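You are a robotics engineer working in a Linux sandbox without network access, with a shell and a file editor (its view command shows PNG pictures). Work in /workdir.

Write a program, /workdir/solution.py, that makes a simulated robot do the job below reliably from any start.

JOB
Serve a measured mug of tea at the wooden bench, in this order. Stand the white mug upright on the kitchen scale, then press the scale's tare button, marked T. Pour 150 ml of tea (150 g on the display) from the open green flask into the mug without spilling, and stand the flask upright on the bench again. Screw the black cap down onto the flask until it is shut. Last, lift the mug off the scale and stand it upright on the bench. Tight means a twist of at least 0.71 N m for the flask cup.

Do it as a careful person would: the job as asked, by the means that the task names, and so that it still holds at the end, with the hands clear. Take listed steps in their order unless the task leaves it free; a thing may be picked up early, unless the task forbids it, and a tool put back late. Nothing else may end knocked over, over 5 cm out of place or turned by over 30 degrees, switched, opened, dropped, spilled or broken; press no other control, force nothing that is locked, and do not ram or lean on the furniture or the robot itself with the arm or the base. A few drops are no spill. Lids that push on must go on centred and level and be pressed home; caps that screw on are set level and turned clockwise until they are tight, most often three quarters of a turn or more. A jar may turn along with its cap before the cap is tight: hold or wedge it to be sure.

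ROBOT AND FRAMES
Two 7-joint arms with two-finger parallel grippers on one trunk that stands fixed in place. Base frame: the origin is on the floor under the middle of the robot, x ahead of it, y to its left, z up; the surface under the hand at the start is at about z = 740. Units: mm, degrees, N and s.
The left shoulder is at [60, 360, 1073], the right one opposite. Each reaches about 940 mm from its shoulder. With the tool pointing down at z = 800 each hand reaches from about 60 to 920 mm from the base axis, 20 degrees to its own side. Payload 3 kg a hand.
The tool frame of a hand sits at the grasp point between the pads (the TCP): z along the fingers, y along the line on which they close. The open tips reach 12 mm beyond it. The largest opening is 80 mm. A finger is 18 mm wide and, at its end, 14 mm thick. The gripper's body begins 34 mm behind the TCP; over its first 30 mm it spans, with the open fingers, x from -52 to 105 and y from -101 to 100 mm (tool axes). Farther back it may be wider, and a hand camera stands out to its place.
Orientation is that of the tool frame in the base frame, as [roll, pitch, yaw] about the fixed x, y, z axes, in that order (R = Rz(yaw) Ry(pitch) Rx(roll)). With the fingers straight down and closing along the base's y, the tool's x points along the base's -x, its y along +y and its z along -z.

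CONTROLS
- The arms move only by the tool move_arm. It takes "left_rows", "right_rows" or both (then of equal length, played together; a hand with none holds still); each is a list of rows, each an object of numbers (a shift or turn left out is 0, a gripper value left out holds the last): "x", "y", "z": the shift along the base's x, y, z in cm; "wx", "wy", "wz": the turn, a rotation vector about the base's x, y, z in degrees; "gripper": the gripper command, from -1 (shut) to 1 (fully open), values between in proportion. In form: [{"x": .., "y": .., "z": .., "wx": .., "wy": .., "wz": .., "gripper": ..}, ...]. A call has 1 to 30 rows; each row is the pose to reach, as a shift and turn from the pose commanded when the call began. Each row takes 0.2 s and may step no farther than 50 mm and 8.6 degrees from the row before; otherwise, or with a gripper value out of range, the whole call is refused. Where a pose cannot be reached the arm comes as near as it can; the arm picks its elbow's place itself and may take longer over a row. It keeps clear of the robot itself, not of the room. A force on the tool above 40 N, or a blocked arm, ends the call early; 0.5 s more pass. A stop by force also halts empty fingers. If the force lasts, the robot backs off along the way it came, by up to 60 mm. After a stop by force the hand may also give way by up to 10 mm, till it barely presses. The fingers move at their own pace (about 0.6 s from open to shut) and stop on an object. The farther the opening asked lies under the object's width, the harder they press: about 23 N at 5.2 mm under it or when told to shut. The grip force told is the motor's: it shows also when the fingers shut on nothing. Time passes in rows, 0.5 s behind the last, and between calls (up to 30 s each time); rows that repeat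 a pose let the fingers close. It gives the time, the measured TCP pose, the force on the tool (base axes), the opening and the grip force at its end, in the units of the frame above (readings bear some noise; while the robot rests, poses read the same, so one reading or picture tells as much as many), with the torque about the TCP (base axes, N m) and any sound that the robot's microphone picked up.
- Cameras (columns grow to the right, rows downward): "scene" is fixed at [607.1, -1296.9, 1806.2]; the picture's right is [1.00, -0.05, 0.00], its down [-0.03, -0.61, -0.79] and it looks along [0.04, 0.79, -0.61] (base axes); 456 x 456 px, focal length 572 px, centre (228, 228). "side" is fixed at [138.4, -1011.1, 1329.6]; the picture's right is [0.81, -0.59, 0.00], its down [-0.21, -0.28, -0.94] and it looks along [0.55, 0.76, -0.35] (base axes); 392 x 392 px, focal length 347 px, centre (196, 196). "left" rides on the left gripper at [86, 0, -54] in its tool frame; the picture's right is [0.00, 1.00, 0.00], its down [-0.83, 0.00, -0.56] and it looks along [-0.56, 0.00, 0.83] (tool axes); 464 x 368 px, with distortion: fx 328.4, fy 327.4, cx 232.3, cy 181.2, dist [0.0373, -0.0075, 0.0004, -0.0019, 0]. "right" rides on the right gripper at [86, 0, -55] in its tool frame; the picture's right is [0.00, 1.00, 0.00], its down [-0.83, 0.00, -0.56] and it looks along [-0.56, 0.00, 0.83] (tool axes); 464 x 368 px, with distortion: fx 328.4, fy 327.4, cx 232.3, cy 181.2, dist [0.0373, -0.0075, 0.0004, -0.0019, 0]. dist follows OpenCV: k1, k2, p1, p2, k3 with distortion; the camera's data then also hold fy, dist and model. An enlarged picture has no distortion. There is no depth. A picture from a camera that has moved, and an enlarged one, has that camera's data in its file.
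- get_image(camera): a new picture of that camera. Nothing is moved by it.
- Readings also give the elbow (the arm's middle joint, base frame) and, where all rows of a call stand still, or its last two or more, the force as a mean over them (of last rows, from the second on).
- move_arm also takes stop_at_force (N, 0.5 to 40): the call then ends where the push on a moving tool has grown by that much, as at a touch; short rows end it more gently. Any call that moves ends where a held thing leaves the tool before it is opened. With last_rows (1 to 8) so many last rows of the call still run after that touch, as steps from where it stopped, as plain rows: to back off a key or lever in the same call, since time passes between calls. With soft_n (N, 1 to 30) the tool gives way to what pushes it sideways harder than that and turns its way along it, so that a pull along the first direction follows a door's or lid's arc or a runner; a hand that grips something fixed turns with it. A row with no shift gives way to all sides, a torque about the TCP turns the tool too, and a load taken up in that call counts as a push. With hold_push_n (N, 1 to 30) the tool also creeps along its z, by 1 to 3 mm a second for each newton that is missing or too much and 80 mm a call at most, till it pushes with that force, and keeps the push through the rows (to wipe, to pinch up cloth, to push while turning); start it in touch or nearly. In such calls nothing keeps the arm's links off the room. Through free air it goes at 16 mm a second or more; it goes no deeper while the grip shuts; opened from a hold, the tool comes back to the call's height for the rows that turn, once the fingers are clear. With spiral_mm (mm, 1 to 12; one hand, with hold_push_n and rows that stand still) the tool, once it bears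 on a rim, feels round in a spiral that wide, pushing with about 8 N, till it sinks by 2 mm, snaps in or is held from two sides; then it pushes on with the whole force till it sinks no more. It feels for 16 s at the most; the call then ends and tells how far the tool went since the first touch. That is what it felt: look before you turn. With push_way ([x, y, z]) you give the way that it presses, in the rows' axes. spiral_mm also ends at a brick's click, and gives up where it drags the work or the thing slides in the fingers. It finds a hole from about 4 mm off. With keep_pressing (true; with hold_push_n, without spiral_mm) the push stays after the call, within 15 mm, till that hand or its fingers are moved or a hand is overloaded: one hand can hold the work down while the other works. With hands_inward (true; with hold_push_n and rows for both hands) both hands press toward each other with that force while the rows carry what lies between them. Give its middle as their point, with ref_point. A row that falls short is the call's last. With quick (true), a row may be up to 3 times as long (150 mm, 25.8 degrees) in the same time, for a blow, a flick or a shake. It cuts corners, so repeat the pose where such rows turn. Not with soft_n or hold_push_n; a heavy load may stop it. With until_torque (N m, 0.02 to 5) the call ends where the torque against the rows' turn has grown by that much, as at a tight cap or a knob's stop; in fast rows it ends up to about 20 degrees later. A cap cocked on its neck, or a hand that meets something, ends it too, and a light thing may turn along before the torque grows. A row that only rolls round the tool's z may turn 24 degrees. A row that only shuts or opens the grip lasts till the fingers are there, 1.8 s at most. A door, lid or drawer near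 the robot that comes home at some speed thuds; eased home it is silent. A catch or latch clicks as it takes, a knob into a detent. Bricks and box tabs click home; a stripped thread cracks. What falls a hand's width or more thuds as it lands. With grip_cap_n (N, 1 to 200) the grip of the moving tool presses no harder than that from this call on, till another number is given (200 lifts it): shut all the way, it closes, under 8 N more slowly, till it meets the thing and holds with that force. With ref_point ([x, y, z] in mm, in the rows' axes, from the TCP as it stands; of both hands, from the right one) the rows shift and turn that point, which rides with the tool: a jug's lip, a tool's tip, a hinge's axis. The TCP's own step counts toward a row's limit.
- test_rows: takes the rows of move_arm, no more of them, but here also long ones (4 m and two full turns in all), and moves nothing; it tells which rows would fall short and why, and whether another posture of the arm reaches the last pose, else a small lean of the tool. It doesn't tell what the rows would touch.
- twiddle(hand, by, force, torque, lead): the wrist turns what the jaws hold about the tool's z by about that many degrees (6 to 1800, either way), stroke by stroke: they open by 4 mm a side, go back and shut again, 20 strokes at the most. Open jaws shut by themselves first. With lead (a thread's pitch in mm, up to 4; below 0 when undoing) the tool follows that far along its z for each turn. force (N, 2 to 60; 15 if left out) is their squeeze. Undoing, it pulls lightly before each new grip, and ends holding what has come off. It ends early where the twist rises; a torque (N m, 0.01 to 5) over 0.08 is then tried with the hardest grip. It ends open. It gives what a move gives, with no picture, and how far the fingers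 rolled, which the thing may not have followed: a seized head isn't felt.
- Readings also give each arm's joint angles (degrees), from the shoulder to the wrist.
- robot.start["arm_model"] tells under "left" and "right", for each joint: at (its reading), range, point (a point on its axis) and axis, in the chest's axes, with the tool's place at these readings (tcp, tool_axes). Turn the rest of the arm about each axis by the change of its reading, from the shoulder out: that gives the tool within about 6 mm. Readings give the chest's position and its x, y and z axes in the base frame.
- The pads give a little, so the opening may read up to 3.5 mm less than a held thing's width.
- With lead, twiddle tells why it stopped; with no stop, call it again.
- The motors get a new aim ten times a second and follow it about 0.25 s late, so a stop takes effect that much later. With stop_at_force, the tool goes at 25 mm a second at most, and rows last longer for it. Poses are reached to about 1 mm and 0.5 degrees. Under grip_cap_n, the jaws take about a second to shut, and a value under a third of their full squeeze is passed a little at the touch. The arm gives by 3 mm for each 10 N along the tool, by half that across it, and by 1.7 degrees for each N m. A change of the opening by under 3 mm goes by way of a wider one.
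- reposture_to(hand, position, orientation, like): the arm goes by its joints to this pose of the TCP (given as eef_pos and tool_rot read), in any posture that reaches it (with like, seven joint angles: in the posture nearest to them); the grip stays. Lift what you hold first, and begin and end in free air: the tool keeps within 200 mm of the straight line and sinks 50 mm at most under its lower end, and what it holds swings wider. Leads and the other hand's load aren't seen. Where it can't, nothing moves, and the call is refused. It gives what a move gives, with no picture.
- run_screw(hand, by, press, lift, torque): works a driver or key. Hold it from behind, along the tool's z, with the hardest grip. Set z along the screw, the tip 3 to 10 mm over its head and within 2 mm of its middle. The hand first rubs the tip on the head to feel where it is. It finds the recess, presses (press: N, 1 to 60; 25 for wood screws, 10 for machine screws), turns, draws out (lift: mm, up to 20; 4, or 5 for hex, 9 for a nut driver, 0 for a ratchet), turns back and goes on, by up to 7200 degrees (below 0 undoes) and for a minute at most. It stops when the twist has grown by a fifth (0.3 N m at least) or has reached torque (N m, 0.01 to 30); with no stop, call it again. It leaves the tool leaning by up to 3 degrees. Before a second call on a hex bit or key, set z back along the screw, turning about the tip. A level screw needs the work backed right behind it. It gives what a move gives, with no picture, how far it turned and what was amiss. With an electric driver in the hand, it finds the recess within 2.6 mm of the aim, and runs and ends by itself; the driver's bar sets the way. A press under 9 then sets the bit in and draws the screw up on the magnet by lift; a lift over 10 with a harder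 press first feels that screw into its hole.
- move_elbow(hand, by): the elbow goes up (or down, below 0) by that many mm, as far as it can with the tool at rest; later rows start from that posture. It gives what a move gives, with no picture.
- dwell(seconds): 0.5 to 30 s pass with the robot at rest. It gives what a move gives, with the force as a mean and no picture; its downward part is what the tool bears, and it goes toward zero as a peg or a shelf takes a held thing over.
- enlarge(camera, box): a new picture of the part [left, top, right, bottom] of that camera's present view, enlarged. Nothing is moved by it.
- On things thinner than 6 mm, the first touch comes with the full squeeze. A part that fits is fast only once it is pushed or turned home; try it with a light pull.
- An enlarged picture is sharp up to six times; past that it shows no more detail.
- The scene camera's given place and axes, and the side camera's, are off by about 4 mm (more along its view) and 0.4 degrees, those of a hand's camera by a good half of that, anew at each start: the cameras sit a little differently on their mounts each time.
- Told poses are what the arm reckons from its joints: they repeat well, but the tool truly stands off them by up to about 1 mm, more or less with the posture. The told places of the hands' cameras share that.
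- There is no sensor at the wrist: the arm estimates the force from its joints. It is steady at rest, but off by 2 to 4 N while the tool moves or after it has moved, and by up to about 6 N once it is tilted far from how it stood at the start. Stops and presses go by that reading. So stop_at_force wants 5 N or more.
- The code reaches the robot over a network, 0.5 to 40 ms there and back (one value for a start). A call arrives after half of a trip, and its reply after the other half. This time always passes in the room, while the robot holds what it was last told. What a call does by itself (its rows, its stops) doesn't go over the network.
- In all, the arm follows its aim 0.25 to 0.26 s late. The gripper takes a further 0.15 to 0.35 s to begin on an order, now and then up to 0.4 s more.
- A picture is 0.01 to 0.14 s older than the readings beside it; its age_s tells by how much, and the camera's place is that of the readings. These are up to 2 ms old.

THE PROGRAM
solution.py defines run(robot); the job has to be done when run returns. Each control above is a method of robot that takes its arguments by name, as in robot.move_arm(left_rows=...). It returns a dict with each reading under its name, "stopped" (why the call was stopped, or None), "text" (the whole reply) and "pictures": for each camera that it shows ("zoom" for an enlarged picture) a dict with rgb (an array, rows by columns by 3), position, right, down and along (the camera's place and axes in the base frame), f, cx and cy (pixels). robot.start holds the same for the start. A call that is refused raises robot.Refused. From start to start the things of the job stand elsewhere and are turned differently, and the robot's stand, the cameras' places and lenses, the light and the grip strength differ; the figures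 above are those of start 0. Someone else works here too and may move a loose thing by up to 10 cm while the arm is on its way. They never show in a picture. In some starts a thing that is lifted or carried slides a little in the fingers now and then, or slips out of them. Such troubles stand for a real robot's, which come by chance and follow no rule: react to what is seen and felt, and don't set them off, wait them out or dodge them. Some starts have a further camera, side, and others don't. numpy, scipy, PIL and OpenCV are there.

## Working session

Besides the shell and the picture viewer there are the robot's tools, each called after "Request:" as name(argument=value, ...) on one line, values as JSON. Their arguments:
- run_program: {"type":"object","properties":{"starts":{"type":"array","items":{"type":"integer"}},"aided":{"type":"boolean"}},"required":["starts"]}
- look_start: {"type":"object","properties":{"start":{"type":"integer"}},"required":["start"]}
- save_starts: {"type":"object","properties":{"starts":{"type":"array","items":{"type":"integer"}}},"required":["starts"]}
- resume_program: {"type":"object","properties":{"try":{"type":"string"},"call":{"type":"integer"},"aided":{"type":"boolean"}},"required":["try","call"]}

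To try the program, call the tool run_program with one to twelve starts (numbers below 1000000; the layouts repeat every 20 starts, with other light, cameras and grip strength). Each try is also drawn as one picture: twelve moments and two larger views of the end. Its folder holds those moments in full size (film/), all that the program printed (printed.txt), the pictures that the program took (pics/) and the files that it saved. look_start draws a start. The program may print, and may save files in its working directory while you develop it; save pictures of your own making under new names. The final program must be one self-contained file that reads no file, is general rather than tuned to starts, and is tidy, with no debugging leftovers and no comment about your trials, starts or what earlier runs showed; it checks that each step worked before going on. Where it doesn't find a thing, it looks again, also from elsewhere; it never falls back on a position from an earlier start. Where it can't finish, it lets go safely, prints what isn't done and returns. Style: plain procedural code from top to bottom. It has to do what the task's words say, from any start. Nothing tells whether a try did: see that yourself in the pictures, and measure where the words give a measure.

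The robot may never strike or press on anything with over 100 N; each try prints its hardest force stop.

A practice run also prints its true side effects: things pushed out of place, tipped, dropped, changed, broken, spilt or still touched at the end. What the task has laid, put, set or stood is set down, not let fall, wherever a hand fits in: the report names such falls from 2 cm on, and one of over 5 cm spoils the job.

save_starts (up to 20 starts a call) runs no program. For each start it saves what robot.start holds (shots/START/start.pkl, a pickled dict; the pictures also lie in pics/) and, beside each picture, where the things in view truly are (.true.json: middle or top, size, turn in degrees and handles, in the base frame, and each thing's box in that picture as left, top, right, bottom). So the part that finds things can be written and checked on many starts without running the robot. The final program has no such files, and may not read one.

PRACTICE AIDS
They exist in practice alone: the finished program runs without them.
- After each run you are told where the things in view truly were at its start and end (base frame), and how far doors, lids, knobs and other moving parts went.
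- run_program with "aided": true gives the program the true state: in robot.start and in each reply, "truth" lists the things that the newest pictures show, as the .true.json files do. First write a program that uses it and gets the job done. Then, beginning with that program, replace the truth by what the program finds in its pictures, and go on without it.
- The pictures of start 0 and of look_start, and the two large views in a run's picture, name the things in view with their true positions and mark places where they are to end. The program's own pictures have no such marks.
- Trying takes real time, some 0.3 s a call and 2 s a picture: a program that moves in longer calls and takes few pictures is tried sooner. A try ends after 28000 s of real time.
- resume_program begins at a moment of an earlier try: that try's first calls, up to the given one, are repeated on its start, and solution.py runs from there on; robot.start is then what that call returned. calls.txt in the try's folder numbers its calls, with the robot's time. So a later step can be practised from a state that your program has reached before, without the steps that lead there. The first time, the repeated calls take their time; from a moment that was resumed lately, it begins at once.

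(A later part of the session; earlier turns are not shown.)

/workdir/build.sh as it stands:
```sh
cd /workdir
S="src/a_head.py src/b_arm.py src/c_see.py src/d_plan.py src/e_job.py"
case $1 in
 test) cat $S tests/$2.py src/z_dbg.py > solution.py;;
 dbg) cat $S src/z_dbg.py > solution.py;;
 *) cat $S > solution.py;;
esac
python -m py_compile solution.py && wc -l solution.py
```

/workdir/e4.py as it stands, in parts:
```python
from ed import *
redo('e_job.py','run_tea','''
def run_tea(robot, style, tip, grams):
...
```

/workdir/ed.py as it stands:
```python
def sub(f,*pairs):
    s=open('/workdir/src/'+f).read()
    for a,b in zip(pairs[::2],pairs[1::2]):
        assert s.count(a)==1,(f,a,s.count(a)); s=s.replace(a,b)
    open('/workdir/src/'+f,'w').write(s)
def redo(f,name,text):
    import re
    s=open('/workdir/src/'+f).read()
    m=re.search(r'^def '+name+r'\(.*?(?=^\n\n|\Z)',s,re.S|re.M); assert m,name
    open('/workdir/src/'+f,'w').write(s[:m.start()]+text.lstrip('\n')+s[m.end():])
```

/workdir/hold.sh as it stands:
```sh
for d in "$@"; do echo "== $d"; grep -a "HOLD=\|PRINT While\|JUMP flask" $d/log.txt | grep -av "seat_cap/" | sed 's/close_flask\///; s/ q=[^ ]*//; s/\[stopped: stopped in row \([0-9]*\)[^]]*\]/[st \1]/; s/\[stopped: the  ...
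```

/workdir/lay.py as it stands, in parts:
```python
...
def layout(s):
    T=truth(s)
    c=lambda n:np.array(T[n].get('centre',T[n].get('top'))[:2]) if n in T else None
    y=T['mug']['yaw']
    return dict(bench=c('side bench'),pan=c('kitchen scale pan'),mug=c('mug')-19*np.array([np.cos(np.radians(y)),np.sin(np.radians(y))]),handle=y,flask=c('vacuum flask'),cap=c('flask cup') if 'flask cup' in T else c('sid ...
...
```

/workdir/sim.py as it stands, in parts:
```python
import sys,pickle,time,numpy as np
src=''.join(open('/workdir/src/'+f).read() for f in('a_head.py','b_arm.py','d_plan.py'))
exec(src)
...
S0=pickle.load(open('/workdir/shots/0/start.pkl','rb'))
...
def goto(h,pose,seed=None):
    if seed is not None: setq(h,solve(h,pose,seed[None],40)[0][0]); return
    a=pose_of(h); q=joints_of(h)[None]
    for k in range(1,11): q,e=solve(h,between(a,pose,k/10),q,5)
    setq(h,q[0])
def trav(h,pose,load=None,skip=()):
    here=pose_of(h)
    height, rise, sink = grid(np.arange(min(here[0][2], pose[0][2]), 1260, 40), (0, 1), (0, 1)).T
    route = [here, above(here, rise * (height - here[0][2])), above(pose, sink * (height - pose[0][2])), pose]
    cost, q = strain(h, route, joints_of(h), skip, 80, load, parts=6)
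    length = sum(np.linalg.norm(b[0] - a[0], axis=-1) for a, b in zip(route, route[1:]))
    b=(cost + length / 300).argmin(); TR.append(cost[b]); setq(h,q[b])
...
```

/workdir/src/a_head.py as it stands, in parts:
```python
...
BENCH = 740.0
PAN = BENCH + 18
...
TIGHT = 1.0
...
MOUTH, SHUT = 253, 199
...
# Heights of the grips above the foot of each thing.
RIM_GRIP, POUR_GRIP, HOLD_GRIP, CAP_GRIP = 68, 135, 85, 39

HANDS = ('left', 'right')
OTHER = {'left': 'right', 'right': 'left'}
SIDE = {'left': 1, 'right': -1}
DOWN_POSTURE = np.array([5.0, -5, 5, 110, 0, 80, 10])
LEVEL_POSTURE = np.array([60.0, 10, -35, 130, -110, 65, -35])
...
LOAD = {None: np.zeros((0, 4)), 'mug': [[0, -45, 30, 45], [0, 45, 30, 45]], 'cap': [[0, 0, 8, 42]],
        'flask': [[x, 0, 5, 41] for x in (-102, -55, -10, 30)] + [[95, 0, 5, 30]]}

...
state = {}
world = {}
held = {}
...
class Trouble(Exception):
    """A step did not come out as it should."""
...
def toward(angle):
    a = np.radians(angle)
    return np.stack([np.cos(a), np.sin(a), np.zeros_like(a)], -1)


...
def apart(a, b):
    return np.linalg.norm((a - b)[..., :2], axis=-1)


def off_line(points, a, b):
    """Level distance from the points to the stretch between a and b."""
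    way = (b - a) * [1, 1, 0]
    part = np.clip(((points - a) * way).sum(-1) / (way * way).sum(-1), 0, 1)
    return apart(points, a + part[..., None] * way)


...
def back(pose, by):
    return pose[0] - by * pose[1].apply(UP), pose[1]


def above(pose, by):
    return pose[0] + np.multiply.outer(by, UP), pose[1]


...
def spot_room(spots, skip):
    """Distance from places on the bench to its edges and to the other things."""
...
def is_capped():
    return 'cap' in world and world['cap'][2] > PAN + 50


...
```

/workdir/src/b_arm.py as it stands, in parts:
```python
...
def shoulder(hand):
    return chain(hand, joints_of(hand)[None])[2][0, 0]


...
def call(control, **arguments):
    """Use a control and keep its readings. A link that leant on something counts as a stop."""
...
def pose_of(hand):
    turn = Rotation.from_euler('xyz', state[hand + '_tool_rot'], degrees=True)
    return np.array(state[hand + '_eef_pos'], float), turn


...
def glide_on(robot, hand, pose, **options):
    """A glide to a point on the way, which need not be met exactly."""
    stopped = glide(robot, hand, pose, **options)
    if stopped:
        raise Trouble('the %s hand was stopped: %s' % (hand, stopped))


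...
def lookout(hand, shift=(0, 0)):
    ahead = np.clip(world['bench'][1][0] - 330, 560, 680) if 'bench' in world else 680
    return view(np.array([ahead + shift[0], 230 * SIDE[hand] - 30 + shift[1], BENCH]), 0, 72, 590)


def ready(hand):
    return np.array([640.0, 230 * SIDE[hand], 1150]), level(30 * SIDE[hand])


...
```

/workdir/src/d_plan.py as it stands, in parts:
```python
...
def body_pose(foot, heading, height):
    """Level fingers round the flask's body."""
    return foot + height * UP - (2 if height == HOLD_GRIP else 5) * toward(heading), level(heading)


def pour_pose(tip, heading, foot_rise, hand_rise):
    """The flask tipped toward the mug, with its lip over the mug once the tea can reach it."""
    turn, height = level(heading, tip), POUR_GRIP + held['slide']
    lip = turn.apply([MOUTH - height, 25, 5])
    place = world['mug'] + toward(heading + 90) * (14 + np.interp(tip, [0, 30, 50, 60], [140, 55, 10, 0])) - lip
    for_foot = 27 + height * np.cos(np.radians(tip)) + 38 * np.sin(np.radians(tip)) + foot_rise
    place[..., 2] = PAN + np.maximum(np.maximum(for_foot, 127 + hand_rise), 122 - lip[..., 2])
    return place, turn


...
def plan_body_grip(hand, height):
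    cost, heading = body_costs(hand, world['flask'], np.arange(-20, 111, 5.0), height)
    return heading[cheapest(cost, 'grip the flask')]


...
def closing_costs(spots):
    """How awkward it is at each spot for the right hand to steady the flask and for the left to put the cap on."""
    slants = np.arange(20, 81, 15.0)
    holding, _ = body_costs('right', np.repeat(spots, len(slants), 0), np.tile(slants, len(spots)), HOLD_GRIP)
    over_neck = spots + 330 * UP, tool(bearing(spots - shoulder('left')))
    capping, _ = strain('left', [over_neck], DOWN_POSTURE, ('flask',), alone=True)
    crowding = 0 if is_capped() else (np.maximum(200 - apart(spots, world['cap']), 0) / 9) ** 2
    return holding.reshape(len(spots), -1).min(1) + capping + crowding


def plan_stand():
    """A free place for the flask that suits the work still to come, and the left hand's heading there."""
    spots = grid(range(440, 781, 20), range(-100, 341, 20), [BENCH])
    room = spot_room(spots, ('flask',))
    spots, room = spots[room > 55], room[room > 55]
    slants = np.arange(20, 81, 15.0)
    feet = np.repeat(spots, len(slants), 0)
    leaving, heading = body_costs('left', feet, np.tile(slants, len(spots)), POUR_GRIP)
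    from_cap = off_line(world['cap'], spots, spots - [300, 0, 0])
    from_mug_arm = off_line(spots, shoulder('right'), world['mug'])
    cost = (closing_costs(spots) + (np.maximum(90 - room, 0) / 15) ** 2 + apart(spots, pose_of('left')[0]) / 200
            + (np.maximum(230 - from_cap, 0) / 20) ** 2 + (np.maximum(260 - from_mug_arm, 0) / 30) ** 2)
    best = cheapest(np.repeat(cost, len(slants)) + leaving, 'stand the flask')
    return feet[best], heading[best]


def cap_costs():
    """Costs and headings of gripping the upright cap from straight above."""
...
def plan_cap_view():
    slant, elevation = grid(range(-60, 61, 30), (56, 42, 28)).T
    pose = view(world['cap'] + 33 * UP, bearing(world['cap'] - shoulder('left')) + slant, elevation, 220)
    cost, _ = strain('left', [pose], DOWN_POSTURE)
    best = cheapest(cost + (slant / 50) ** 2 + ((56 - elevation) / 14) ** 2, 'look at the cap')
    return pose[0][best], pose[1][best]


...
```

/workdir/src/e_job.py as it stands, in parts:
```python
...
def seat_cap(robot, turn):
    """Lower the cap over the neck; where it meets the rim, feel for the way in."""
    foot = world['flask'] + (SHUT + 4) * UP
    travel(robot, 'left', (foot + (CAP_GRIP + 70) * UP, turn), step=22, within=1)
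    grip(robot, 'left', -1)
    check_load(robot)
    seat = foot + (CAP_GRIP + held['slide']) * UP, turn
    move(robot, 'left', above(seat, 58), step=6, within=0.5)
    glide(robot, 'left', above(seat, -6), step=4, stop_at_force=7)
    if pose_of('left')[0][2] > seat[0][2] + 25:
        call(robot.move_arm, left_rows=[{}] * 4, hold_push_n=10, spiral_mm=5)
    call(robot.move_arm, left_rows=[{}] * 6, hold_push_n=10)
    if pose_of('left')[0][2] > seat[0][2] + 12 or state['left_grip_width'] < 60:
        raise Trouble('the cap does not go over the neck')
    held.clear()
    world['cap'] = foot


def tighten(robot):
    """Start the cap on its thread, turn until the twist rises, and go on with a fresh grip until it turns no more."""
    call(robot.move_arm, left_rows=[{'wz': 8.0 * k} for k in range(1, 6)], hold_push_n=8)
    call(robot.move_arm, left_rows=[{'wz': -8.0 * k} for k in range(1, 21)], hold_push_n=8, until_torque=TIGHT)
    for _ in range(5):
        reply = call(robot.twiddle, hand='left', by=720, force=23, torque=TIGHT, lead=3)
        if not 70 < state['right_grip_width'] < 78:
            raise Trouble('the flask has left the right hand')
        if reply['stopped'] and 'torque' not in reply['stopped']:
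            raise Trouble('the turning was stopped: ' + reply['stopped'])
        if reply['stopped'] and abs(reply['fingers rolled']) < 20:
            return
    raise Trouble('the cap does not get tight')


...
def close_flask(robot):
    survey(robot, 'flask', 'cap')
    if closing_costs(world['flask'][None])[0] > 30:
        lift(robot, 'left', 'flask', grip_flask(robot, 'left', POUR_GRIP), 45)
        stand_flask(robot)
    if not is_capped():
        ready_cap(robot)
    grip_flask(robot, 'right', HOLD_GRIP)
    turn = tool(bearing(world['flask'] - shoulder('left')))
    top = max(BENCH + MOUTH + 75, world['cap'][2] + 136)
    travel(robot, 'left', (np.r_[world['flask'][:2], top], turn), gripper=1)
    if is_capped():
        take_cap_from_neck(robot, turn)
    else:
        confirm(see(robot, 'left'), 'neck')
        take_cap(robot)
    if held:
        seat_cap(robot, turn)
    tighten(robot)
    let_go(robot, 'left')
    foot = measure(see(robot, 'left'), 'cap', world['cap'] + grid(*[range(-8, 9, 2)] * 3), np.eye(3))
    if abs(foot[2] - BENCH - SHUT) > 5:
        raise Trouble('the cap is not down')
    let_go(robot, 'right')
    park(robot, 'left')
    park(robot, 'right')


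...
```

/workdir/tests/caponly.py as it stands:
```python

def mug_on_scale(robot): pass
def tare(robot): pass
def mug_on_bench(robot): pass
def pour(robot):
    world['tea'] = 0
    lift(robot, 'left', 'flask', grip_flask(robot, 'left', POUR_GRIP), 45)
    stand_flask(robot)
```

Request:
run_program(starts=[100,102,104,110,111,119], aided=true)

```text
start 100: the program ran to its end; ended at 158 s after 78 calls; force stops 0; side effects: none; picture: runs/028_start100/film.png
truly, at the start (base frame, mm): mug middle [518.0, -269.0, 787.0], turned -147.0 degrees; kitchen scale pan top [798.0, -2.0, 758.0], turned -90.0 degrees; kitchen scale tare button middle [694.0, -57.0, 759.0], slid to -0.0 (shut 0.0, open 2.0); vacuum flask middle [779.0, 238.0, 866.0], turned 141.0 degrees; side bench top [740.0, 0.0, 740.0], turned 90.0 degrees; flask cup middle [620.0, 300.0, 773.0], turned 90.0 degrees
truly, at the end (base frame, mm): mug middle [518.0, -269.0, 787.0], turned -147.0 degrees; kitchen scale pan top [798.0, -2.0, 758.0], turned -90.0 degrees; kitchen scale tare button middle [694.0, -57.0, 759.0], slid to -0.0 (shut 0.0, open 2.0); vacuum flask middle [581.0, 77.0, 866.0], turned 121.0 degrees; side bench top [740.0, 0.0, 740.0], turned 90.0 degrees; flask cup middle [581.0, 77.0, 972.0], turned 72.0 degrees
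truly, parts that move: kitchen scale tare button slides from 0 (shut) to 2 (open) mm: -0 at the start, -0 to -0 on the way, -0 at the end
Done: 0 g of tea served, flask shut.

start 102: the program ran to its end; ended at 232 s after 129 calls; force stops 0; side effects: none; picture: runs/028_start102/film.png
truly, at the start (base frame, mm): mug middle [634.0, -425.0, 787.0], turned -111.0 degrees; kitchen scale pan top [607.0, -100.0, 758.0], turned -90.0 degrees; kitchen scale tare button middle [503.0, -155.0, 759.0], slid to -0.0 (shut 0.0, open 2.0); vacuum flask middle [563.0, 118.0, 866.0], turned 141.0 degrees; side bench top [740.0, -50.0, 740.0], turned 90.0 degrees; flask cup middle [620.0, 250.0, 773.0], turned 90.0 degrees
truly, at the end (base frame, mm): mug middle [634.0, -425.0, 787.0], turned -111.0 degrees; kitchen scale pan top [607.0, -100.0, 758.0], turned -90.0 degrees; kitchen scale tare button middle [503.0, -155.0, 759.0], slid to -0.0 (shut 0.0, open 2.0); vacuum flask middle [543.0, 59.0, 866.0], turned 143.0 degrees; side bench top [740.0, -50.0, 740.0], turned 90.0 degrees; flask cup middle [543.0, 59.0, 972.0], turned 83.0 degrees
truly, parts that move: kitchen scale tare button slides from 0 (shut) to 2 (open) mm: -0 at the start, -0 to -0 on the way, -0 at the end
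While trying to screw the cap on: the cap has slid in the fingers.
Done: 0 g of tea served, flask shut.

start 104: the program ran to its end; ended at 162 s after 74 calls; force stops 0; side effects: none; picture: runs/028_start104/film.png
truly, at the start (base frame, mm): mug middle [632.0, -248.0, 787.0], turned -167.0 degrees; kitchen scale pan top [848.0, -104.0, 758.0], turned -90.0 degrees; kitchen scale tare button middle [744.0, -159.0, 759.0], slid to -0.0 (shut 0.0, open 2.0); vacuum flask middle [910.0, 166.0, 866.0], turned -107.0 degrees; side bench top [790.0, 0.0, 740.0], turned 90.0 degrees; flask cup middle [670.0, 300.0, 773.0], turned 90.0 degrees
truly, at the end (base frame, mm): mug middle [632.0, -248.0, 787.0], turned -167.0 degrees; kitchen scale pan top [848.0, -104.0, 758.0], turned -90.0 degrees; kitchen scale tare button middle [744.0, -159.0, 759.0], slid to -0.0 (shut 0.0, open 2.0); vacuum flask middle [680.0, 57.0, 866.0], turned -110.0 degrees; side bench top [790.0, 0.0, 740.0], turned 90.0 degrees; flask cup middle [680.0, 57.0, 972.0], turned 69.0 degrees
truly, parts that move: kitchen scale tare button slides from 0 (shut) to 2 (open) mm: -0 at the start, -0 to -0 on the way, -0 at the end
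Done: 0 g of tea served, flask shut.

start 110: the program ran to its end; ended at 170 s after 78 calls; force stops 0; side effects: none; picture: runs/028_start110/film.png
truly, at the start (base frame, mm): mug middle [700.0, -450.0, 787.0], turned -136.0 degrees; kitchen scale pan top [798.0, -42.0, 758.0], turned -90.0 degrees; kitchen scale tare button middle [694.0, -97.0, 759.0], slid to -0.0 (shut 0.0, open 2.0); vacuum flask middle [639.0, 132.0, 866.0], turned -15.0 degrees; side bench top [740.0, 50.0, 740.0], turned 90.0 degrees; flask cup middle [620.0, 350.0, 773.0], turned 90.0 degrees
truly, at the end (base frame, mm): mug middle [700.0, -450.0, 787.0], turned -136.0 degrees; kitchen scale pan top [798.0, -42.0, 758.0], turned -90.0 degrees; kitchen scale tare button middle [694.0, -97.0, 759.0], slid to -0.0 (shut 0.0, open 2.0); vacuum flask middle [621.0, 117.0, 866.0], turned -8.0 degrees; side bench top [740.0, 50.0, 740.0], turned 90.0 degrees; flask cup middle [621.0, 117.0, 972.0], turned 67.0 degrees
truly, parts that move: kitchen scale tare button slides from 0 (shut) to 2 (open) mm: -0 at the start, -0 to -0 on the way, -0 at the end
Done: 0 g of tea served, flask shut.

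start 111: the program ran to its end; ended at 165 s after 82 calls; force stops 0; side effects: none; picture: runs/028_start111/film.png
truly, at the start (base frame, mm): mug middle [668.0, -366.0, 787.0], turned 116.0 degrees; kitchen scale pan top [712.0, -50.0, 758.0], turned -90.0 degrees; kitchen scale tare button middle [608.0, -105.0, 759.0], slid to -0.0 (shut 0.0, open 2.0); vacuum flask middle [722.0, 329.0, 866.0], turned -33.0 degrees; side bench top [740.0, 0.0, 740.0], turned 90.0 degrees; flask cup middle [620.0, 300.0, 773.0], turned 90.0 degrees
truly, at the end (base frame, mm): mug middle [668.0, -366.0, 787.0], turned 116.0 degrees; kitchen scale pan top [712.0, -50.0, 758.0], turned -90.0 degrees; kitchen scale tare button middle [608.0, -105.0, 759.0], slid to -0.0 (shut 0.0, open 2.0); vacuum flask middle [541.0, 104.0, 866.0], turned -62.0 degrees; side bench top [740.0, 0.0, 740.0], turned 90.0 degrees; flask cup middle [541.0, 104.0, 972.0], turned 85.0 degrees
truly, parts that move: kitchen scale tare button slides from 0 (shut) to 2 (open) mm: -0 at the start, -0 to -0 on the way, -0 at the end
Done: 0 g of tea served, flask shut.

start 119: the program ran to its end; ended at 173 s after 85 calls; force stops 0; side effects: none; picture: runs/028_start119/film.png
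truly, at the start (base frame, mm): mug middle [717.0, -351.0, 787.0], turned -68.0 degrees; kitchen scale pan top [686.0, -50.0, 758.0], turned -90.0 degrees; kitchen scale tare button middle [582.0, -105.0, 759.0], slid to -0.0 (shut 0.0, open 2.0); vacuum flask middle [545.0, 385.0, 866.0], turned 154.0 degrees; side bench top [540.0, 0.0, 740.0], turned 90.0 degrees; kitchen scale middle [668.0, -50.0, 749.0], turned -90.0 degrees; flask cup middle [420.0, 300.0, 773.0], turned 90.0 degrees
truly, at the end (base frame, mm): mug middle [717.0, -351.0, 787.0], turned -68.0 degrees; kitchen scale pan top [686.0, -50.0, 758.0], turned -90.0 degrees; kitchen scale tare button middle [582.0, -105.0, 759.0], slid to -0.0 (shut 0.0, open 2.0); vacuum flask middle [501.0, 79.0, 866.0], turned 116.0 degrees; side bench top [540.0, 0.0, 740.0], turned 90.0 degrees; flask cup middle [501.0, 79.0, 972.0], turned 96.0 degrees
truly, parts that move: kitchen scale tare button slides from 0 (shut) to 2 (open) mm: -0 at the start, -0 to -0 on the way, -0 at the end
Done: 0 g of tea served, flask shut.
```

```bash
cd /workdir; sh hold.sh runs/028_*
```

```text
== runs/028_start100
43 67s grip_flask/take/grip r p=578,79,825 F=3,6,-4 w=74.6 HOLD=4,-0 w74.6 fy117.0 t0 cy90.0 cz773.0 Tz=0.13/-0.52
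63 95s seat_cap l p=581,79,982 F=2,0,2 w=72.8  [st 17] [stopped in row 17 (left hand): the force on the tool changed by as much as was asked; the commanded pose now lies 
64 96s seat_cap l p=581,78,982 F=2,2,10 w=72.8  HOLD=4,-1 w74.6 fy117.0 t0 cy68.0 cz976.0 Tz=-0.01/-0.54
65 98s tighten l p=582,80,981 F=2,4,6 w=73.3 HOLD=3,0 w74.4 fy123.0 t0 cy78.0 cz976.0 Tz=-1.55/1.21
66 102s tighten l p=580,78,979 F=-4,-0,9 w=73.0 HOLD=3,0 w74.4 fy120.0 t1 cy-79.0 cz974.0 Tz=0.12/-0.61
67 127s tighten l p=582,79,978 F=-0,1,0 w=80.1 [tq] [205.0] [strokes: 4] HOLD=3,0 w74.1 fy120.0 t0 cy71.0 cz972.0 Tz=0.07/-0.47
68 139s tighten l p=581,78,979 F=0,2,-1 w=80.1 [tq] [1.0] [strokes: 2] HOLD=3,-0 w74.4 fy120.0 t0 cy71.0 cz972.0 Tz=0.01/-0.61
== runs/028_start102
43 67s grip_flask/take/grip r p=537,59,825 F=-1,0,-0 w=72.8 HOLD=3,-0 w72.8 fy129.0 t0 cy90.0 cz773.0 Tz=-0.20/0.06
PRINT While trying to screw the cap on: the cap has slid in the fingers.
91 138s grip_flask/take/grip r p=537,59,825 F=-1,-1,-1 w=72.8 HOLD=3,0 w72.8 fy129.0 t0 cy91.0 cz773.0 Tz=-0.18/0.24
114 168s seat_cap l p=540,59,982 F=-2,0,4 w=71.6  HOLD=3,-0 w72.8 fy129.0 t0 cy70.0 cz976.0 Tz=0.11/0.04
115 170s seat_cap l p=540,59,982 F=-2,0,10 w=71.6  HOLD=3,-0 w72.8 fy129.0 t0 cy70.0 cz976.0 Tz=-0.05/-0.17
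116 172s tighten l p=541,61,981 F=2,3,7 w=72.8 HOLD=6,-0 w74.4 fy146.0 t0 cy90.0 cz976.0 Tz=-1.81/1.93
117 176s tighten l p=541,60,980 F=-2,-1,8 w=72.8 HOLD=6,-0 w74.4 fy143.0 t0 cy-66.0 cz974.0 Tz=0.04/-0.07
118 201s tighten l p=543,59,979 F=-0,-0,0 w=80.0 [tq] [205.0] [strokes: 4] HOLD=6,0 w74.4 fy143.0 t0 cy85.0 cz972.0 Tz=-0.04/-0.09
119 213s tighten l p=543,59,979 F=0,-1,-1 w=80.0 [tq] [1.0] [strokes: 2] HOLD=6,0 w74.4 fy143.0 t0 cy83.0 cz972.0 Tz=-0.03/0.05
== runs/028_start104
39 67s grip_flask/take/grip r p=676,59,825 F=1,-2,-1 w=74.5 HOLD=3,0 w74.5 fy-120.0 t0 cy90.0 cz773.0 Tz=0.09/0.69
59 98s seat_cap l p=679,58,982 F=2,1,1 w=72.2  [st 17] [stopped in row 17 (left hand): the force on the tool changed by as much as was asked; the commanded pose now lies 
60 100s seat_cap l p=679,58,982 F=-1,3,9 w=72.2  HOLD=3,0 w74.5 fy-120.0 t0 cy54.0 cz976.0 Tz=0.27/0.54
61 102s tighten l p=681,60,983 F=6,4,9 w=72.5 HOLD=2,1 w73.6 fy-104.0 t2 cy74.0 cz977.0 Tz=-1.01/1.11
   JUMP flask [679.  58. 867.] -> [674.  59. 867.] yaw -104.0 tilt 2
62 106s tighten l p=676,56,981 F=-6,-2,6 w=72.2 HOLD=5,0 w73.4 fy-106.0 t2 cy-84.0 cz975.0 Tz=0.13/0.76
   JUMP flask [674.  59. 867.] -> [682.  61. 867.] yaw -106.0 tilt 2
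63 131s tighten l p=679,57,981 F=1,1,-0 w=80.1 [tq] [226.0] [strokes: 4] HOLD=5,1 w73.1 fy-110.0 t0 cy69.0 cz972.0 Tz=0.13/0.57
   JUMP flask [682.  61. 867.] -> [681.  57. 866.] yaw -110.0 tilt 0
64 143s tighten l p=680,57,982 F=1,0,0 w=80.1 [tq] [1.0] [strokes: 2] HOLD=4,1 w72.8 fy-110.0 t0 cy69.0 cz972.0 Tz=-0.13/0.51
== runs/028_start110
43 69s grip_flask/take/grip r p=618,120,826 F=-2,-2,-3 w=73.4 HOLD=4,-0 w73.4 fy-22.0 t0 cy90.0 cz773.0 Tz=0.08/0.40
64 97s seat_cap l p=621,120,982 F=-1,0,2 w=71.6  [st 16] [stopped in row 16 (left hand): the force on the tool changed by as much as was asked; the commanded pose now lie
65 99s seat_cap l p=621,119,982 F=-2,1,10 w=71.6  HOLD=3,-0 w73.4 fy-22.0 t0 cy53.0 cz976.0 Tz=0.18/0.07
66 101s tighten l p=620,117,983 F=-6,-3,10 w=71.8 HOLD=4,0 w74.2 fy-5.0 t2 cy73.0 cz977.0 Tz=-1.31/1.55
   JUMP flask [622. 120. 867.] -> [627. 120. 868.] yaw -5.0 tilt 2
67 105s tighten l p=625,122,981 F=4,6,8 w=71.8 HOLD=2,1 w74.2 fy-8.0 t2 cy-84.0 cz975.0 Tz=0.13/0.18
   JUMP flask [627. 120. 868.] -> [618. 118. 867.] yaw -8.0 tilt 2
68 140s tighten l p=621,120,979 F=-0,-1,2 w=79.9 [tq] [283.0] [strokes: 5] HOLD=4,-0 w74.2 fy-8.0 t0 cy69.0 cz972.0 Tz=0.07/0.31
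   JUMP flask [618. 118. 867.] -> [622. 120. 866.] yaw -8.0 tilt 0
69 152s tighten l p=622,120,979 F=-0,0,1 w=79.9 [tq] [1.0] [strokes: 2] HOLD=4,0 w74.2 fy-8.0 t0 cy67.0 cz972.0 Tz=0.18/0.41
== runs/028_start111
44 72s grip_flask/take/grip r p=536,101,825 F=-2,0,-2 w=74.0 HOLD=4,0 w74.0 fy-79.0 t0 cy90.0 cz773.0 Tz=-0.02/0.23
67 102s seat_cap l p=540,101,982 F=-1,-1,4 w=72.8  HOLD=4,0 w74.0 fy-79.0 t0 cy68.0 cz976.0 Tz=0.01/0.05
68 103s seat_cap l p=540,100,982 F=-2,-0,9 w=72.8  HOLD=4,-0 w74.0 fy-79.0 t0 cy68.0 cz976.0 Tz=0.00/0.03
69 105s tighten l p=541,102,981 F=2,2,8 w=71.7 HOLD=4,-0 w74.2 fy-63.0 t0 cy88.0 cz976.0 Tz=-1.40/1.18
70 109s tighten l p=538,99,980 F=-5,-1,8 w=71.5 HOLD=4,0 w74.2 fy-65.0 t0 cy-70.0 cz974.0 Tz=-0.01/-0.12
71 134s tighten l p=540,101,979 F=0,-0,1 w=80.0 [tq] [188.0] [strokes: 3] HOLD=4,0 w74.2 fy-65.0 t0 cy83.0 cz972.0 Tz=0.00/0.04
72 146s tighten l p=540,101,979 F=-1,1,1 w=80.0 [tq] [1.0] [strokes: 2] HOLD=4,1 w74.2 fy-65.0 t0 cy82.0 cz972.0 Tz=0.10/-0.14
== runs/028_start119
47 78s grip_flask/take/grip r p=497,78,826 F=-2,2,-2 w=74.1 HOLD=3,-0 w74.1 fy116.0 t0 cy90.0 cz773.0 Tz=0.07/0.22
70 109s seat_cap l p=501,80,982 F=2,-2,1 w=71.4  [st 17] [stopped in row 17 (left hand): the force on the tool changed by as much as was asked; the commanded pose now lie
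71 111s seat_cap l p=501,80,982 F=-1,0,10 w=71.4  HOLD=4,0 w74.1 fy116.0 t0 cy96.0 cz976.0 Tz=-0.01/0.17
72 113s tighten l p=502,80,981 F=4,0,7 w=72.2 HOLD=3,-0 w74.5 fy120.0 t0 cy103.0 cz976.0 Tz=-1.93/2.22
73 117s tighten l p=500,79,980 F=-3,-3,6 w=72.2 HOLD=4,0 w74.5 fy116.0 t1 cy-53.0 cz975.0 Tz=-0.04/0.08
74 142s tighten l p=502,79,979 F=2,-2,-2 w=80.2 [tq] [210.0] [strokes: 3] HOLD=4,0 w74.1 fy116.0 t0 cy97.0 cz972.0 Tz=0.12/0.39
75 154s tighten l p=502,80,979 F=2,-0,-0 w=80.2 [tq] [1.0] [strokes: 2] HOLD=4,1 w74.1 fy116.0 t0 cy96.0 cz972.0 Tz=0.13/0.30
```

```bash
cd /workdir; python - <<'E'
from ed import *
sub('d_plan.py',"- (2 if height == HOLD_GRIP else 5) * toward(heading)","- SHORT * toward(heading)",
"[MOUTH - height, 25, 5]","[MOUTH - height, 25, SHORT]",
"""    crowding = 0 if is_capped() else (np.maximum(200 - apart(spots, world['cap']), 0) / 9) ** 2
    return holding.reshape(len(spots), -1).min(1) + capping + crowding
""",
"""    from_arm = off_line(world['cap'], spots, spots - [300, 0, 0])
    crowding = (np.maximum(200 - apart(spots, world['cap']), 0) / 9) ** 2 + (np.maximum(230 - from_arm, 0) / 16) ** 2
    return holding.reshape(len(spots), -1).min(1) + capping + (0 if is_capped() else crowding)
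""",
"""    from_cap = off_line(world['cap'], spots, spots - [300, 0, 0])
""","",
"(np.maximum(230 - from_cap, 0) / 20) ** 2 + ","")
sub('a_head.py',"RIM_GRIP, POUR_GRIP, HOLD_GRIP, CAP_GRIP = 68, 135, 85, 39\n",
"RIM_GRIP, POUR_GRIP, HOLD_GRIP, CAP_GRIP = 68, 135, 85, 39\n# How far the grasp point stays short of the flask's axis, for the palm to be clear of it.\nSHORT = 2\n",
"[[x, 0, 5, 41] for x in (-102, -55, -10, 30)] + [[95, 0, 5, 30]]","[[x, 0, SHORT, 41] for x in (-102, -55, -10, 30)] + [[95, 0, SHORT, 30]]")
sub('e_job.py',"""        call(robot.move_arm, left_rows=[{}] * 4, hold_push_n=10, spiral_mm=5)
""","""        call(robot.move_arm, left_rows=[{}] * 4, hold_push_n=10, spiral_mm=5)
        glide_on(robot, 'left', above(seat, pose_of('left')[0][2] - seat[0][2]))
""",
"""    call(robot.move_arm, left_rows=[{'wz': 8.0 * k} for k in range(1, 6)], hold_push_n=8)
""","",
"""        reply = call(robot.twiddle, hand='left', by=720, force=23, torque=TIGHT, lead=3)
        if not 70 < state['right_grip_width'] < 78:
            raise Trouble('the flask has left the right hand')
""",
"""        if not 72 < state['right_grip_width'] < 78:
            raise Trouble('the flask is not firm in the right hand')
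        reply = call(robot.twiddle, hand='left', by=720, force=23, torque=TIGHT, lead=3)
""")
E
cat > t32.py <<'E'
from sim import *
r=np.random.default_rng(int(sys.argv[1])); out=[]; t0=time.time()
while time.time()-t0<200:
    L=layout(int(r.integers(20))); state.update(S0); held['slide']=0; z=lambda p,h=BENCH:np.r_[p,h].astype(float)
    world.update({'scale':z(L['pan'],PAN),'scale turn':0,'mug':z(L['pan'],PAN),'handle':L['handle'],'flask':z(L['flask']),'cap':z(L['cap']),'bench':(L['bench']-[285,585],L['bench']+[285,585])})
    if r.random()<.5: world['cap']=z([r.uniform(430,760),r.uniform(-50,520)])
    f=z([r.uniform(450,850),r.uniform(-80,380)])
    if spot_room(f[None],('flask',))<45 or spot_room(world['cap'][None],('flask','cap'))<45: continue
    world['flask']=f
    for h in HANDS: goto(h,lookout(h),DOWN_POSTURE)
    cl=closing_costs(f[None])[0]
    if cl>45: continue
    free=cap_costs()[0].min()
    if free>30: continue
    g=plan_body_grip('right',HOLD_GRIP); goto('right',ready('right'),LEVEL_POSTURE); P=body_pose(f,g,HOLD_GRIP); trav('right',back(P,95)); goto('right',P)
    c=cap_costs()[0].min(); out.append((cl,c))
    if c>60: print(round(cl),round(c),f[:2].round(),world['cap'][:2].round(),g.round())
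o=np.array(out); print(len(o),(o[:,0]<=30).sum(),((o[:,0]<=30)&(o[:,1]>100)).sum())
E
(python t32.py 1 > o1.txt 2>&1 &) ; python t32.py 2 > o2.txt 2>&1; sleep 5; sort -n o1.txt o2.txt | head -40
```

```text
1 144 [521. 374.] [510.  37.] 18.0
1 209 [526. 364.] [508.  57.] 17.0
1 803 [624. 291.] [513.  13.] 9.0
1 81 [469. 326.] [491.  82.] 19.0
1 93 [487. 358.] [487. -10.] 19.0
2 1376 [675. 263.] [500.  18.] 25.0
2 1602 [717. 223.] [464. -28.] 12.0
3 1606 [678. 278.] [494.   3.] 21.0
9 406 [727. 157.] [634. -29.] -2.0
10 1453 [746. 219.] [525.   6.] 20.0
10 368 [757. 138.] [661. -47.] -4.0
13 1735 [660. 192.] [436.   7.] -12.0
15 446 [673. 274.] [630.  94.] 16.0
16 94 [561. 305.] [574. 126.] 13.0
20 135 [611. 349.] [663. 176.] 32.0
21 66 [640. 183.] [570. 350.] 3.0
23 103 [673. 192.] [570. 350.] 7.0
24 63 [697. 155.] [620. 350.] -21.0
25 127 [712.  90.] [620. 250.] 5.0
25 67 [679. 135.] [620. 300.] 4.0
27 165 [708. 193.] [620. 350.] 5.0
28 99 [662. 114.] [576. 271.] 8.0
29 125 [723. 198.] [620. 350.] 10.0
29 132 [731. 198.] [620. 350.] 5.0
31 74 [513.  47.] [420. 200.] 12.0
31 78 [659. 197.] [570. 350.] 13.0
32 952 [803. 156.] [676. -42.] 20.0
33 91 [740. 104.] [620. 250.] 9.0
34 106 [654. 138.] [620. 300.] -0.0
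34 590 [517. 365.] [420. 200.] 8.0
34 78 [505.  48.] [420. 200.] 12.0
37 99 [653.  90.] [620. 250.] 2.0
38 102 [711. 103.] [620. 250.] 15.0
38 94 [755. 163.] [620. 300.] 12.0
40 155 [746. 113.] [620. 250.] 10.0
41 76 [704. 153.] [620. 300.] 19.0
42 103 [742. 114.] [620. 250.] 15.0
43 270 [477. 282.] [453. 124.] -3.0
44 70 [638. 201.] [570. 350.] 14.0
239 221 8
```

```bash
cd /workdir && python - <<'E'
from ed import *
sub('d_plan.py',"""    from_arm = off_line(world['cap'], spots, spots - [300, 0, 0])
""","""    wrists = spots - [300, 0, 0]
    from_arm = np.minimum(off_line(world['cap'], spots, wrists), off_line(world['cap'], spots, shoulder('right')) - 20)
""","/ 16) ** 2","/ 14) ** 2")
sub('e_job.py',"closing_costs(world['flask'][None])[0] > 30","closing_costs(world['flask'][None])[0] > 25")
E
sed -i 's/<=30/<=25/g; s/cl>45/cl>30/; s/t0<200/t0<150/' t32.py
(python t32.py 2 > o1.txt 2>&1 &) ; python sim.py 0 20 > o2.txt 2>&1; sleep 60; cut -d'|' -f1,2 o2.txt | sed 's/^\([0-9]*\) .* S /\1 S /; s/off.*|/|/' | cut -c1-100; sleep 45; sort -n o1.txt
```

```text
0 S 540,80/19 h 2 cl 2 c -6 | 3 1 0 0 0 0 11 1 1 5 
1 S 600,60/5 h -2 cl 1 c -5 | 10 2 0 0 0 0 5 1 0 9 
2 S 720,60/-4 h -7 cl 9 c -86 | 2 2 2 0 0 2 17 1 7 3 
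3 S 600,20/2 h -4 cl 1 c -10 | 8 2 1 0 0 1 7 1 0 8 
4 S 600,60/5 h -2 cl 1 c -5 | 3 1 1 1 0 1 3 1 0 4 
5 S 540,20/0 h -1 cl 1 c -11 | 1 1 1 1 1 1 3 1 1 3 
6 S 520,-20/-4 h -3 cl 1 c -38 | 3 1 1 0 0 1 8 1 2 4 
7 S 520,140/24 h 7 cl 2 c -1 | 2 1 0 0 0 0 13 1 1 4 
8 S 560,60/4 h 0 cl 1 c -6 | 1 1 1 0 0 1 3 1 1 3 
9 S 580,60/5 h -1 cl 9 c -10 | 1 1 1 0 0 1 16 1 0 3 
10 S 540,120/23 h 4 cl 1 c -1 | 2 1 0 0 0 0 3 1 1 4 
11 S 520,80/18 h 3 cl 1 c -6 | 2 1 0 3 0 0 11 1 1 4 
12 S 500,100/19 h 6 cl 1 c -1 | 13 2 0 0 0 0 4 1 1 12 
13 S 500,100/19 h 6 cl 1 c -1 | 1 1 0 1 0 0 3 1 1 3 
14 S 520,60/16 h 2 cl 7 c -11 | 1 1 1 1 0 1 17 1 1 3 
15 S 660,40/6 h -6 cl 1 c -6 | 1 1 1 0 0 1 2 1 1 3 
16 S 480,120/20 h 8 cl 1 c -1 | 1 3 0 0 0 0 8 1 1 3 
17 S 580,100/8 h 1 cl 6 c -5 | 1 1 0 0 0 0 14 1 0 3 
18 S 680,100/12 h -3 cl 1 c 0 | 2 1 1 0 1 1 2 1 0 4 
19 S 440,60/11 h 7 cl 1 c -9 | 1 1 0 4 0 0 6 1 6 3 
21 93 [487. 358.] [487. -10.] 19.0
30 66 [640. 183.] [570. 350.] 3.0
184 175 0
```

```bash
cd /workdir && python - <<'E'
from ed import *
sub('d_plan.py',"(np.maximum(230 - from_arm, 0) / 14) ** 2","(np.maximum(230 - from_arm, 0) / 20) ** 2")
sub('e_job.py',"closing_costs(world['flask'][None])[0] > 25","closing_costs(world['flask'][None])[0] > 14")
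E
sed -i 's/<=25/<=14/g; s/cl>30/cl>18/; s/t0<150/t0<100/' t32.py
(python t32.py 2 > o1.txt 2>&1 &) ; python sim.py 0 20 > o2.txt 2>&1; sleep 30; cut -d'|' -f1,2 o2.txt | sed 's/^\([0-9]*\) .* S /\1 S /; s/off.*|/|/' | cut -c1-100; sleep 30; sort -n o1.txt; sh build.sh final; awk 'length>120{print FNR": "length}' solution.py; grep -n "print(" solution.py
```

```text
0 S 540,100/21 h 3 cl 4 c -6 | 3 1 0 0 0 0 10 1 1 5 
1 S 600,80/7 h 0 cl 2 c -5 | 10 2 0 0 0 0 5 1 0 9 
2 S 720,60/-4 h -7 cl 5 c -86 | 2 2 2 0 0 2 13 1 7 3 
3 S 600,40/4 h -3 cl 3 c -10 | 8 2 1 0 0 1 6 1 0 8 
4 S 600,60/5 h -2 cl 1 c -5 | 3 1 1 1 0 1 3 1 0 4 
5 S 560,20/0 h -2 cl 1 c -11 | 1 1 1 1 1 1 3 1 1 3 
6 S 520,0/-3 h -1 cl 3 c -53 | 3 1 1 0 0 1 8 1 3 4 
7 S 540,160/27 h 7 cl 6 c -1 | 2 1 0 0 0 0 12 1 1 4 
8 S 560,60/4 h 0 cl 1 c -6 | 1 1 1 0 0 1 3 1 1 3 
9 S 580,60/5 h -1 cl 5 c -10 | 1 1 1 0 0 1 12 1 0 3 
10 S 560,120/24 h 3 cl 1 c -1 | 2 1 0 0 0 0 3 1 1 4 
11 S 540,100/21 h 3 cl 4 c -6 | 2 1 0 3 0 0 9 1 1 4 
12 S 500,100/19 h 6 cl 1 c -1 | 13 2 0 0 0 0 4 1 1 12 
13 S 500,120/21 h 7 cl 1 c -1 | 1 1 0 1 0 0 3 1 1 3 
14 S 540,60/2 h 1 cl 6 c -11 | 1 1 1 1 0 1 14 1 1 3 
15 S 660,40/6 h -6 cl 1 c -6 | 1 1 1 0 0 1 2 1 1 3 
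16 S 480,140/22 h 9 cl 2 c -1 | 1 3 0 0 0 0 7 1 1 3 
17 S 580,100/8 h 1 cl 3 c -5 | 1 1 0 0 0 0 11 1 0 3 
18 S 680,100/12 h -3 cl 1 c 0 | 2 1 1 0 1 1 2 1 0 4 
19 S 440,60/11 h 7 cl 1 c -9 | 1 1 0 4 0 0 6 1 6 3 
17 66 [640. 183.] [570. 350.] 3.0
18 127 [712.  90.] [620. 250.] 5.0
120 114 0
1290 solution.py
1215:        print('Not as asked: the mug holds %d g instead of %d g.' % (world['tea'], PORTION))
1282:                print('While trying to %s: %s.' % (aim, trouble))
1287:                print('While letting go: %s.' % trouble)
1288:            print('Not done: %s.' % '; '.join(aim for _, aim in steps[number:]))
1290:    print('Done: %d g of tea served, flask shut.' % world['tea'])
```

```bash
cd /workdir; cat tests/caponly.py > tests/spiral.py; cat >> tests/spiral.py <<'E'
_seat = seat_cap
def seat_cap(robot, turn):
    d = 2.5 * toward(np.array(abs(robot.start['left_eef_pos'][0]) * 77 % 360)); print('OFF', d.round(1))
    world['flask'] = world['flask'] + d
    _seat(robot, turn)
E
sh build.sh test spiral
```

```text
1384 solution.py
```

Request:
run_program(starts=[100,102,104,110,111,119], aided=true)

```text
start 100: the program ran to its end; ended at 180 s after 81 calls; force stops 0; side effects: none; picture: runs/029_start100/film.png
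truly, at the start (base frame, mm): mug middle [518.0, -269.0, 787.0], turned -147.0 degrees; kitchen scale pan top [798.0, -2.0, 758.0], turned -90.0 degrees; kitchen scale tare button middle [694.0, -57.0, 759.0], slid to -0.0 (shut 0.0, open 2.0); vacuum flask middle [779.0, 238.0, 866.0], turned 141.0 degrees; side bench top [740.0, 0.0, 740.0], turned 90.0 degrees; flask cup middle [620.0, 300.0, 773.0], turned 90.0 degrees
truly, at the end (base frame, mm): mug middle [518.0, -269.0, 787.0], turned -147.0 degrees; kitchen scale pan top [798.0, -2.0, 758.0], turned -90.0 degrees; kitchen scale tare button middle [694.0, -57.0, 759.0], slid to -0.0 (shut 0.0, open 2.0); vacuum flask middle [581.0, 58.0, 866.0], turned 111.0 degrees; side bench top [740.0, 0.0, 740.0], turned 90.0 degrees; flask cup middle [581.0, 58.0, 972.0], turned 61.0 degrees
truly, parts that move: kitchen scale tare button slides from 0 (shut) to 2 (open) mm: -0 at the start, -0 to -0 on the way, -0 at the end
OFF [ 2.4 -0.8  0. ]
Done: 0 g of tea served, flask shut.

start 102: the program ran to its end; ended at 187 s after 82 calls; force stops 0; side effects: none; picture: runs/029_start102/film.png
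truly, at the start (base frame, mm): mug middle [634.0, -425.0, 787.0], turned -111.0 degrees; kitchen scale pan top [607.0, -100.0, 758.0], turned -90.0 degrees; kitchen scale tare button middle [503.0, -155.0, 759.0], slid to -0.0 (shut 0.0, open 2.0); vacuum flask middle [563.0, 118.0, 866.0], turned 141.0 degrees; side bench top [740.0, -50.0, 740.0], turned 90.0 degrees; flask cup middle [620.0, 250.0, 773.0], turned 90.0 degrees
truly, at the end (base frame, mm): mug middle [634.0, -425.0, 787.0], turned -111.0 degrees; kitchen scale pan top [607.0, -100.0, 758.0], turned -90.0 degrees; kitchen scale tare button middle [503.0, -155.0, 759.0], slid to -0.0 (shut 0.0, open 2.0); vacuum flask middle [742.0, 43.0, 866.0], turned 137.0 degrees; side bench top [740.0, -50.0, 740.0], turned 90.0 degrees; flask cup middle [742.0, 43.0, 972.0], turned 120.0 degrees
truly, parts that move: kitchen scale tare button slides from 0 (shut) to 2 (open) mm: -0 at the start, -0 to -0 on the way, -0 at the end
OFF [-2.   1.4  0. ]
Done: 0 g of tea served, flask shut.

start 104: the program ran to its end; ended at 178 s after 77 calls; force stops 0; side effects: none; picture: runs/029_start104/film.png
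truly, at the start (base frame, mm): mug middle [632.0, -248.0, 787.0], turned -167.0 degrees; kitchen scale pan top [848.0, -104.0, 758.0], turned -90.0 degrees; kitchen scale tare button middle [744.0, -159.0, 759.0], slid to -0.0 (shut 0.0, open 2.0); vacuum flask middle [910.0, 166.0, 866.0], turned -107.0 degrees; side bench top [790.0, 0.0, 740.0], turned 90.0 degrees; flask cup middle [670.0, 300.0, 773.0], turned 90.0 degrees
truly, at the end (base frame, mm): mug middle [632.0, -248.0, 787.0], turned -167.0 degrees; kitchen scale pan top [848.0, -104.0, 758.0], turned -90.0 degrees; kitchen scale tare button middle [744.0, -159.0, 759.0], slid to -0.0 (shut 0.0, open 2.0); vacuum flask middle [681.0, 58.0, 866.0], turned -127.0 degrees; side bench top [790.0, 0.0, 740.0], turned 90.0 degrees; flask cup middle [681.0, 58.0, 972.0], turned 48.0 degrees
truly, parts that move: kitchen scale tare button slides from 0 (shut) to 2 (open) mm: -0 at the start, -0 to -0 on the way, -0 at the end
OFF [-0.7 -2.4  0. ]
Done: 0 g of tea served, flask shut.

start 110: the program ran to its end; ended at 247 s after 107 calls; force stops 0; side effects: none; picture: runs/029_start110/film.png
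truly, at the start (base frame, mm): mug middle [700.0, -450.0, 787.0], turned -136.0 degrees; kitchen scale pan top [798.0, -42.0, 758.0], turned -90.0 degrees; kitchen scale tare button middle [694.0, -97.0, 759.0], slid to -0.0 (shut 0.0, open 2.0); vacuum flask middle [639.0, 132.0, 866.0], turned -15.0 degrees; side bench top [740.0, 50.0, 740.0], turned 90.0 degrees; flask cup middle [620.0, 350.0, 773.0], turned 90.0 degrees
truly, at the end (base frame, mm): mug middle [700.0, -450.0, 787.0], turned -136.0 degrees; kitchen scale pan top [798.0, -42.0, 758.0], turned -90.0 degrees; kitchen scale tare button middle [694.0, -97.0, 759.0], slid to -0.0 (shut 0.0, open 2.0); vacuum flask middle [601.0, 98.0, 866.0], turned -28.0 degrees; side bench top [740.0, 50.0, 740.0], turned 90.0 degrees; flask cup middle [601.0, 98.0, 972.0], turned 68.0 degrees
truly, parts that move: kitchen scale tare button slides from 0 (shut) to 2 (open) mm: -0 at the start, -0 to -0 on the way, -0 at the end
OFF [ 2.4 -0.8  0. ]
While trying to screw the cap on: the turning was stopped: the arm has no room for the strokes.
Done: 0 g of tea served, flask shut.

start 111: the program ran to its end; ended at 184 s after 84 calls; force stops 0; side effects: none; picture: runs/029_start111/film.png
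truly, at the start (base frame, mm): mug middle [668.0, -366.0, 787.0], turned 116.0 degrees; kitchen scale pan top [712.0, -50.0, 758.0], turned -90.0 degrees; kitchen scale tare button middle [608.0, -105.0, 759.0], slid to -0.0 (shut 0.0, open 2.0); vacuum flask middle [722.0, 329.0, 866.0], turned -33.0 degrees; side bench top [740.0, 0.0, 740.0], turned 90.0 degrees; flask cup middle [620.0, 300.0, 773.0], turned 90.0 degrees
truly, at the end (base frame, mm): mug middle [668.0, -366.0, 787.0], turned 116.0 degrees; kitchen scale pan top [712.0, -50.0, 758.0], turned -90.0 degrees; kitchen scale tare button middle [608.0, -105.0, 759.0], slid to -0.0 (shut 0.0, open 2.0); vacuum flask middle [541.0, 100.0, 866.0], turned -78.0 degrees; side bench top [740.0, 0.0, 740.0], turned 90.0 degrees; flask cup middle [541.0, 100.0, 972.0], turned 68.0 degrees
truly, parts that move: kitchen scale tare button slides from 0 (shut) to 2 (open) mm: -0 at the start, -0 to -0 on the way, -0 at the end
OFF [-0.9 -2.3  0. ]
Done: 0 g of tea served, flask shut.

start 119: the program ran to its end; ended at 189 s after 78 calls; force stops 0; side effects: none; picture: runs/029_start119/film.png
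truly, at the start (base frame, mm): mug middle [717.0, -351.0, 787.0], turned -68.0 degrees; kitchen scale pan top [686.0, -50.0, 758.0], turned -90.0 degrees; kitchen scale tare button middle [582.0, -105.0, 759.0], slid to -0.0 (shut 0.0, open 2.0); vacuum flask middle [545.0, 385.0, 866.0], turned 154.0 degrees; side bench top [540.0, 0.0, 740.0], turned 90.0 degrees; kitchen scale middle [668.0, -50.0, 749.0], turned -90.0 degrees; flask cup middle [420.0, 300.0, 773.0], turned 90.0 degrees
truly, at the end (base frame, mm): mug middle [717.0, -351.0, 787.0], turned -68.0 degrees; kitchen scale pan top [686.0, -50.0, 758.0], turned -90.0 degrees; kitchen scale tare button middle [582.0, -105.0, 759.0], slid to -0.0 (shut 0.0, open 2.0); vacuum flask middle [480.0, 60.0, 866.0], turned 108.0 degrees; side bench top [540.0, 0.0, 740.0], turned 90.0 degrees; flask cup middle [480.0, 60.0, 972.0], turned 83.0 degrees
truly, parts that move: kitchen scale tare button slides from 0 (shut) to 2 (open) mm: -0 at the start, -0 to -0 on the way, -0 at the end
OFF [-2.   1.6  0. ]
Done: 0 g of tea served, flask shut.
```

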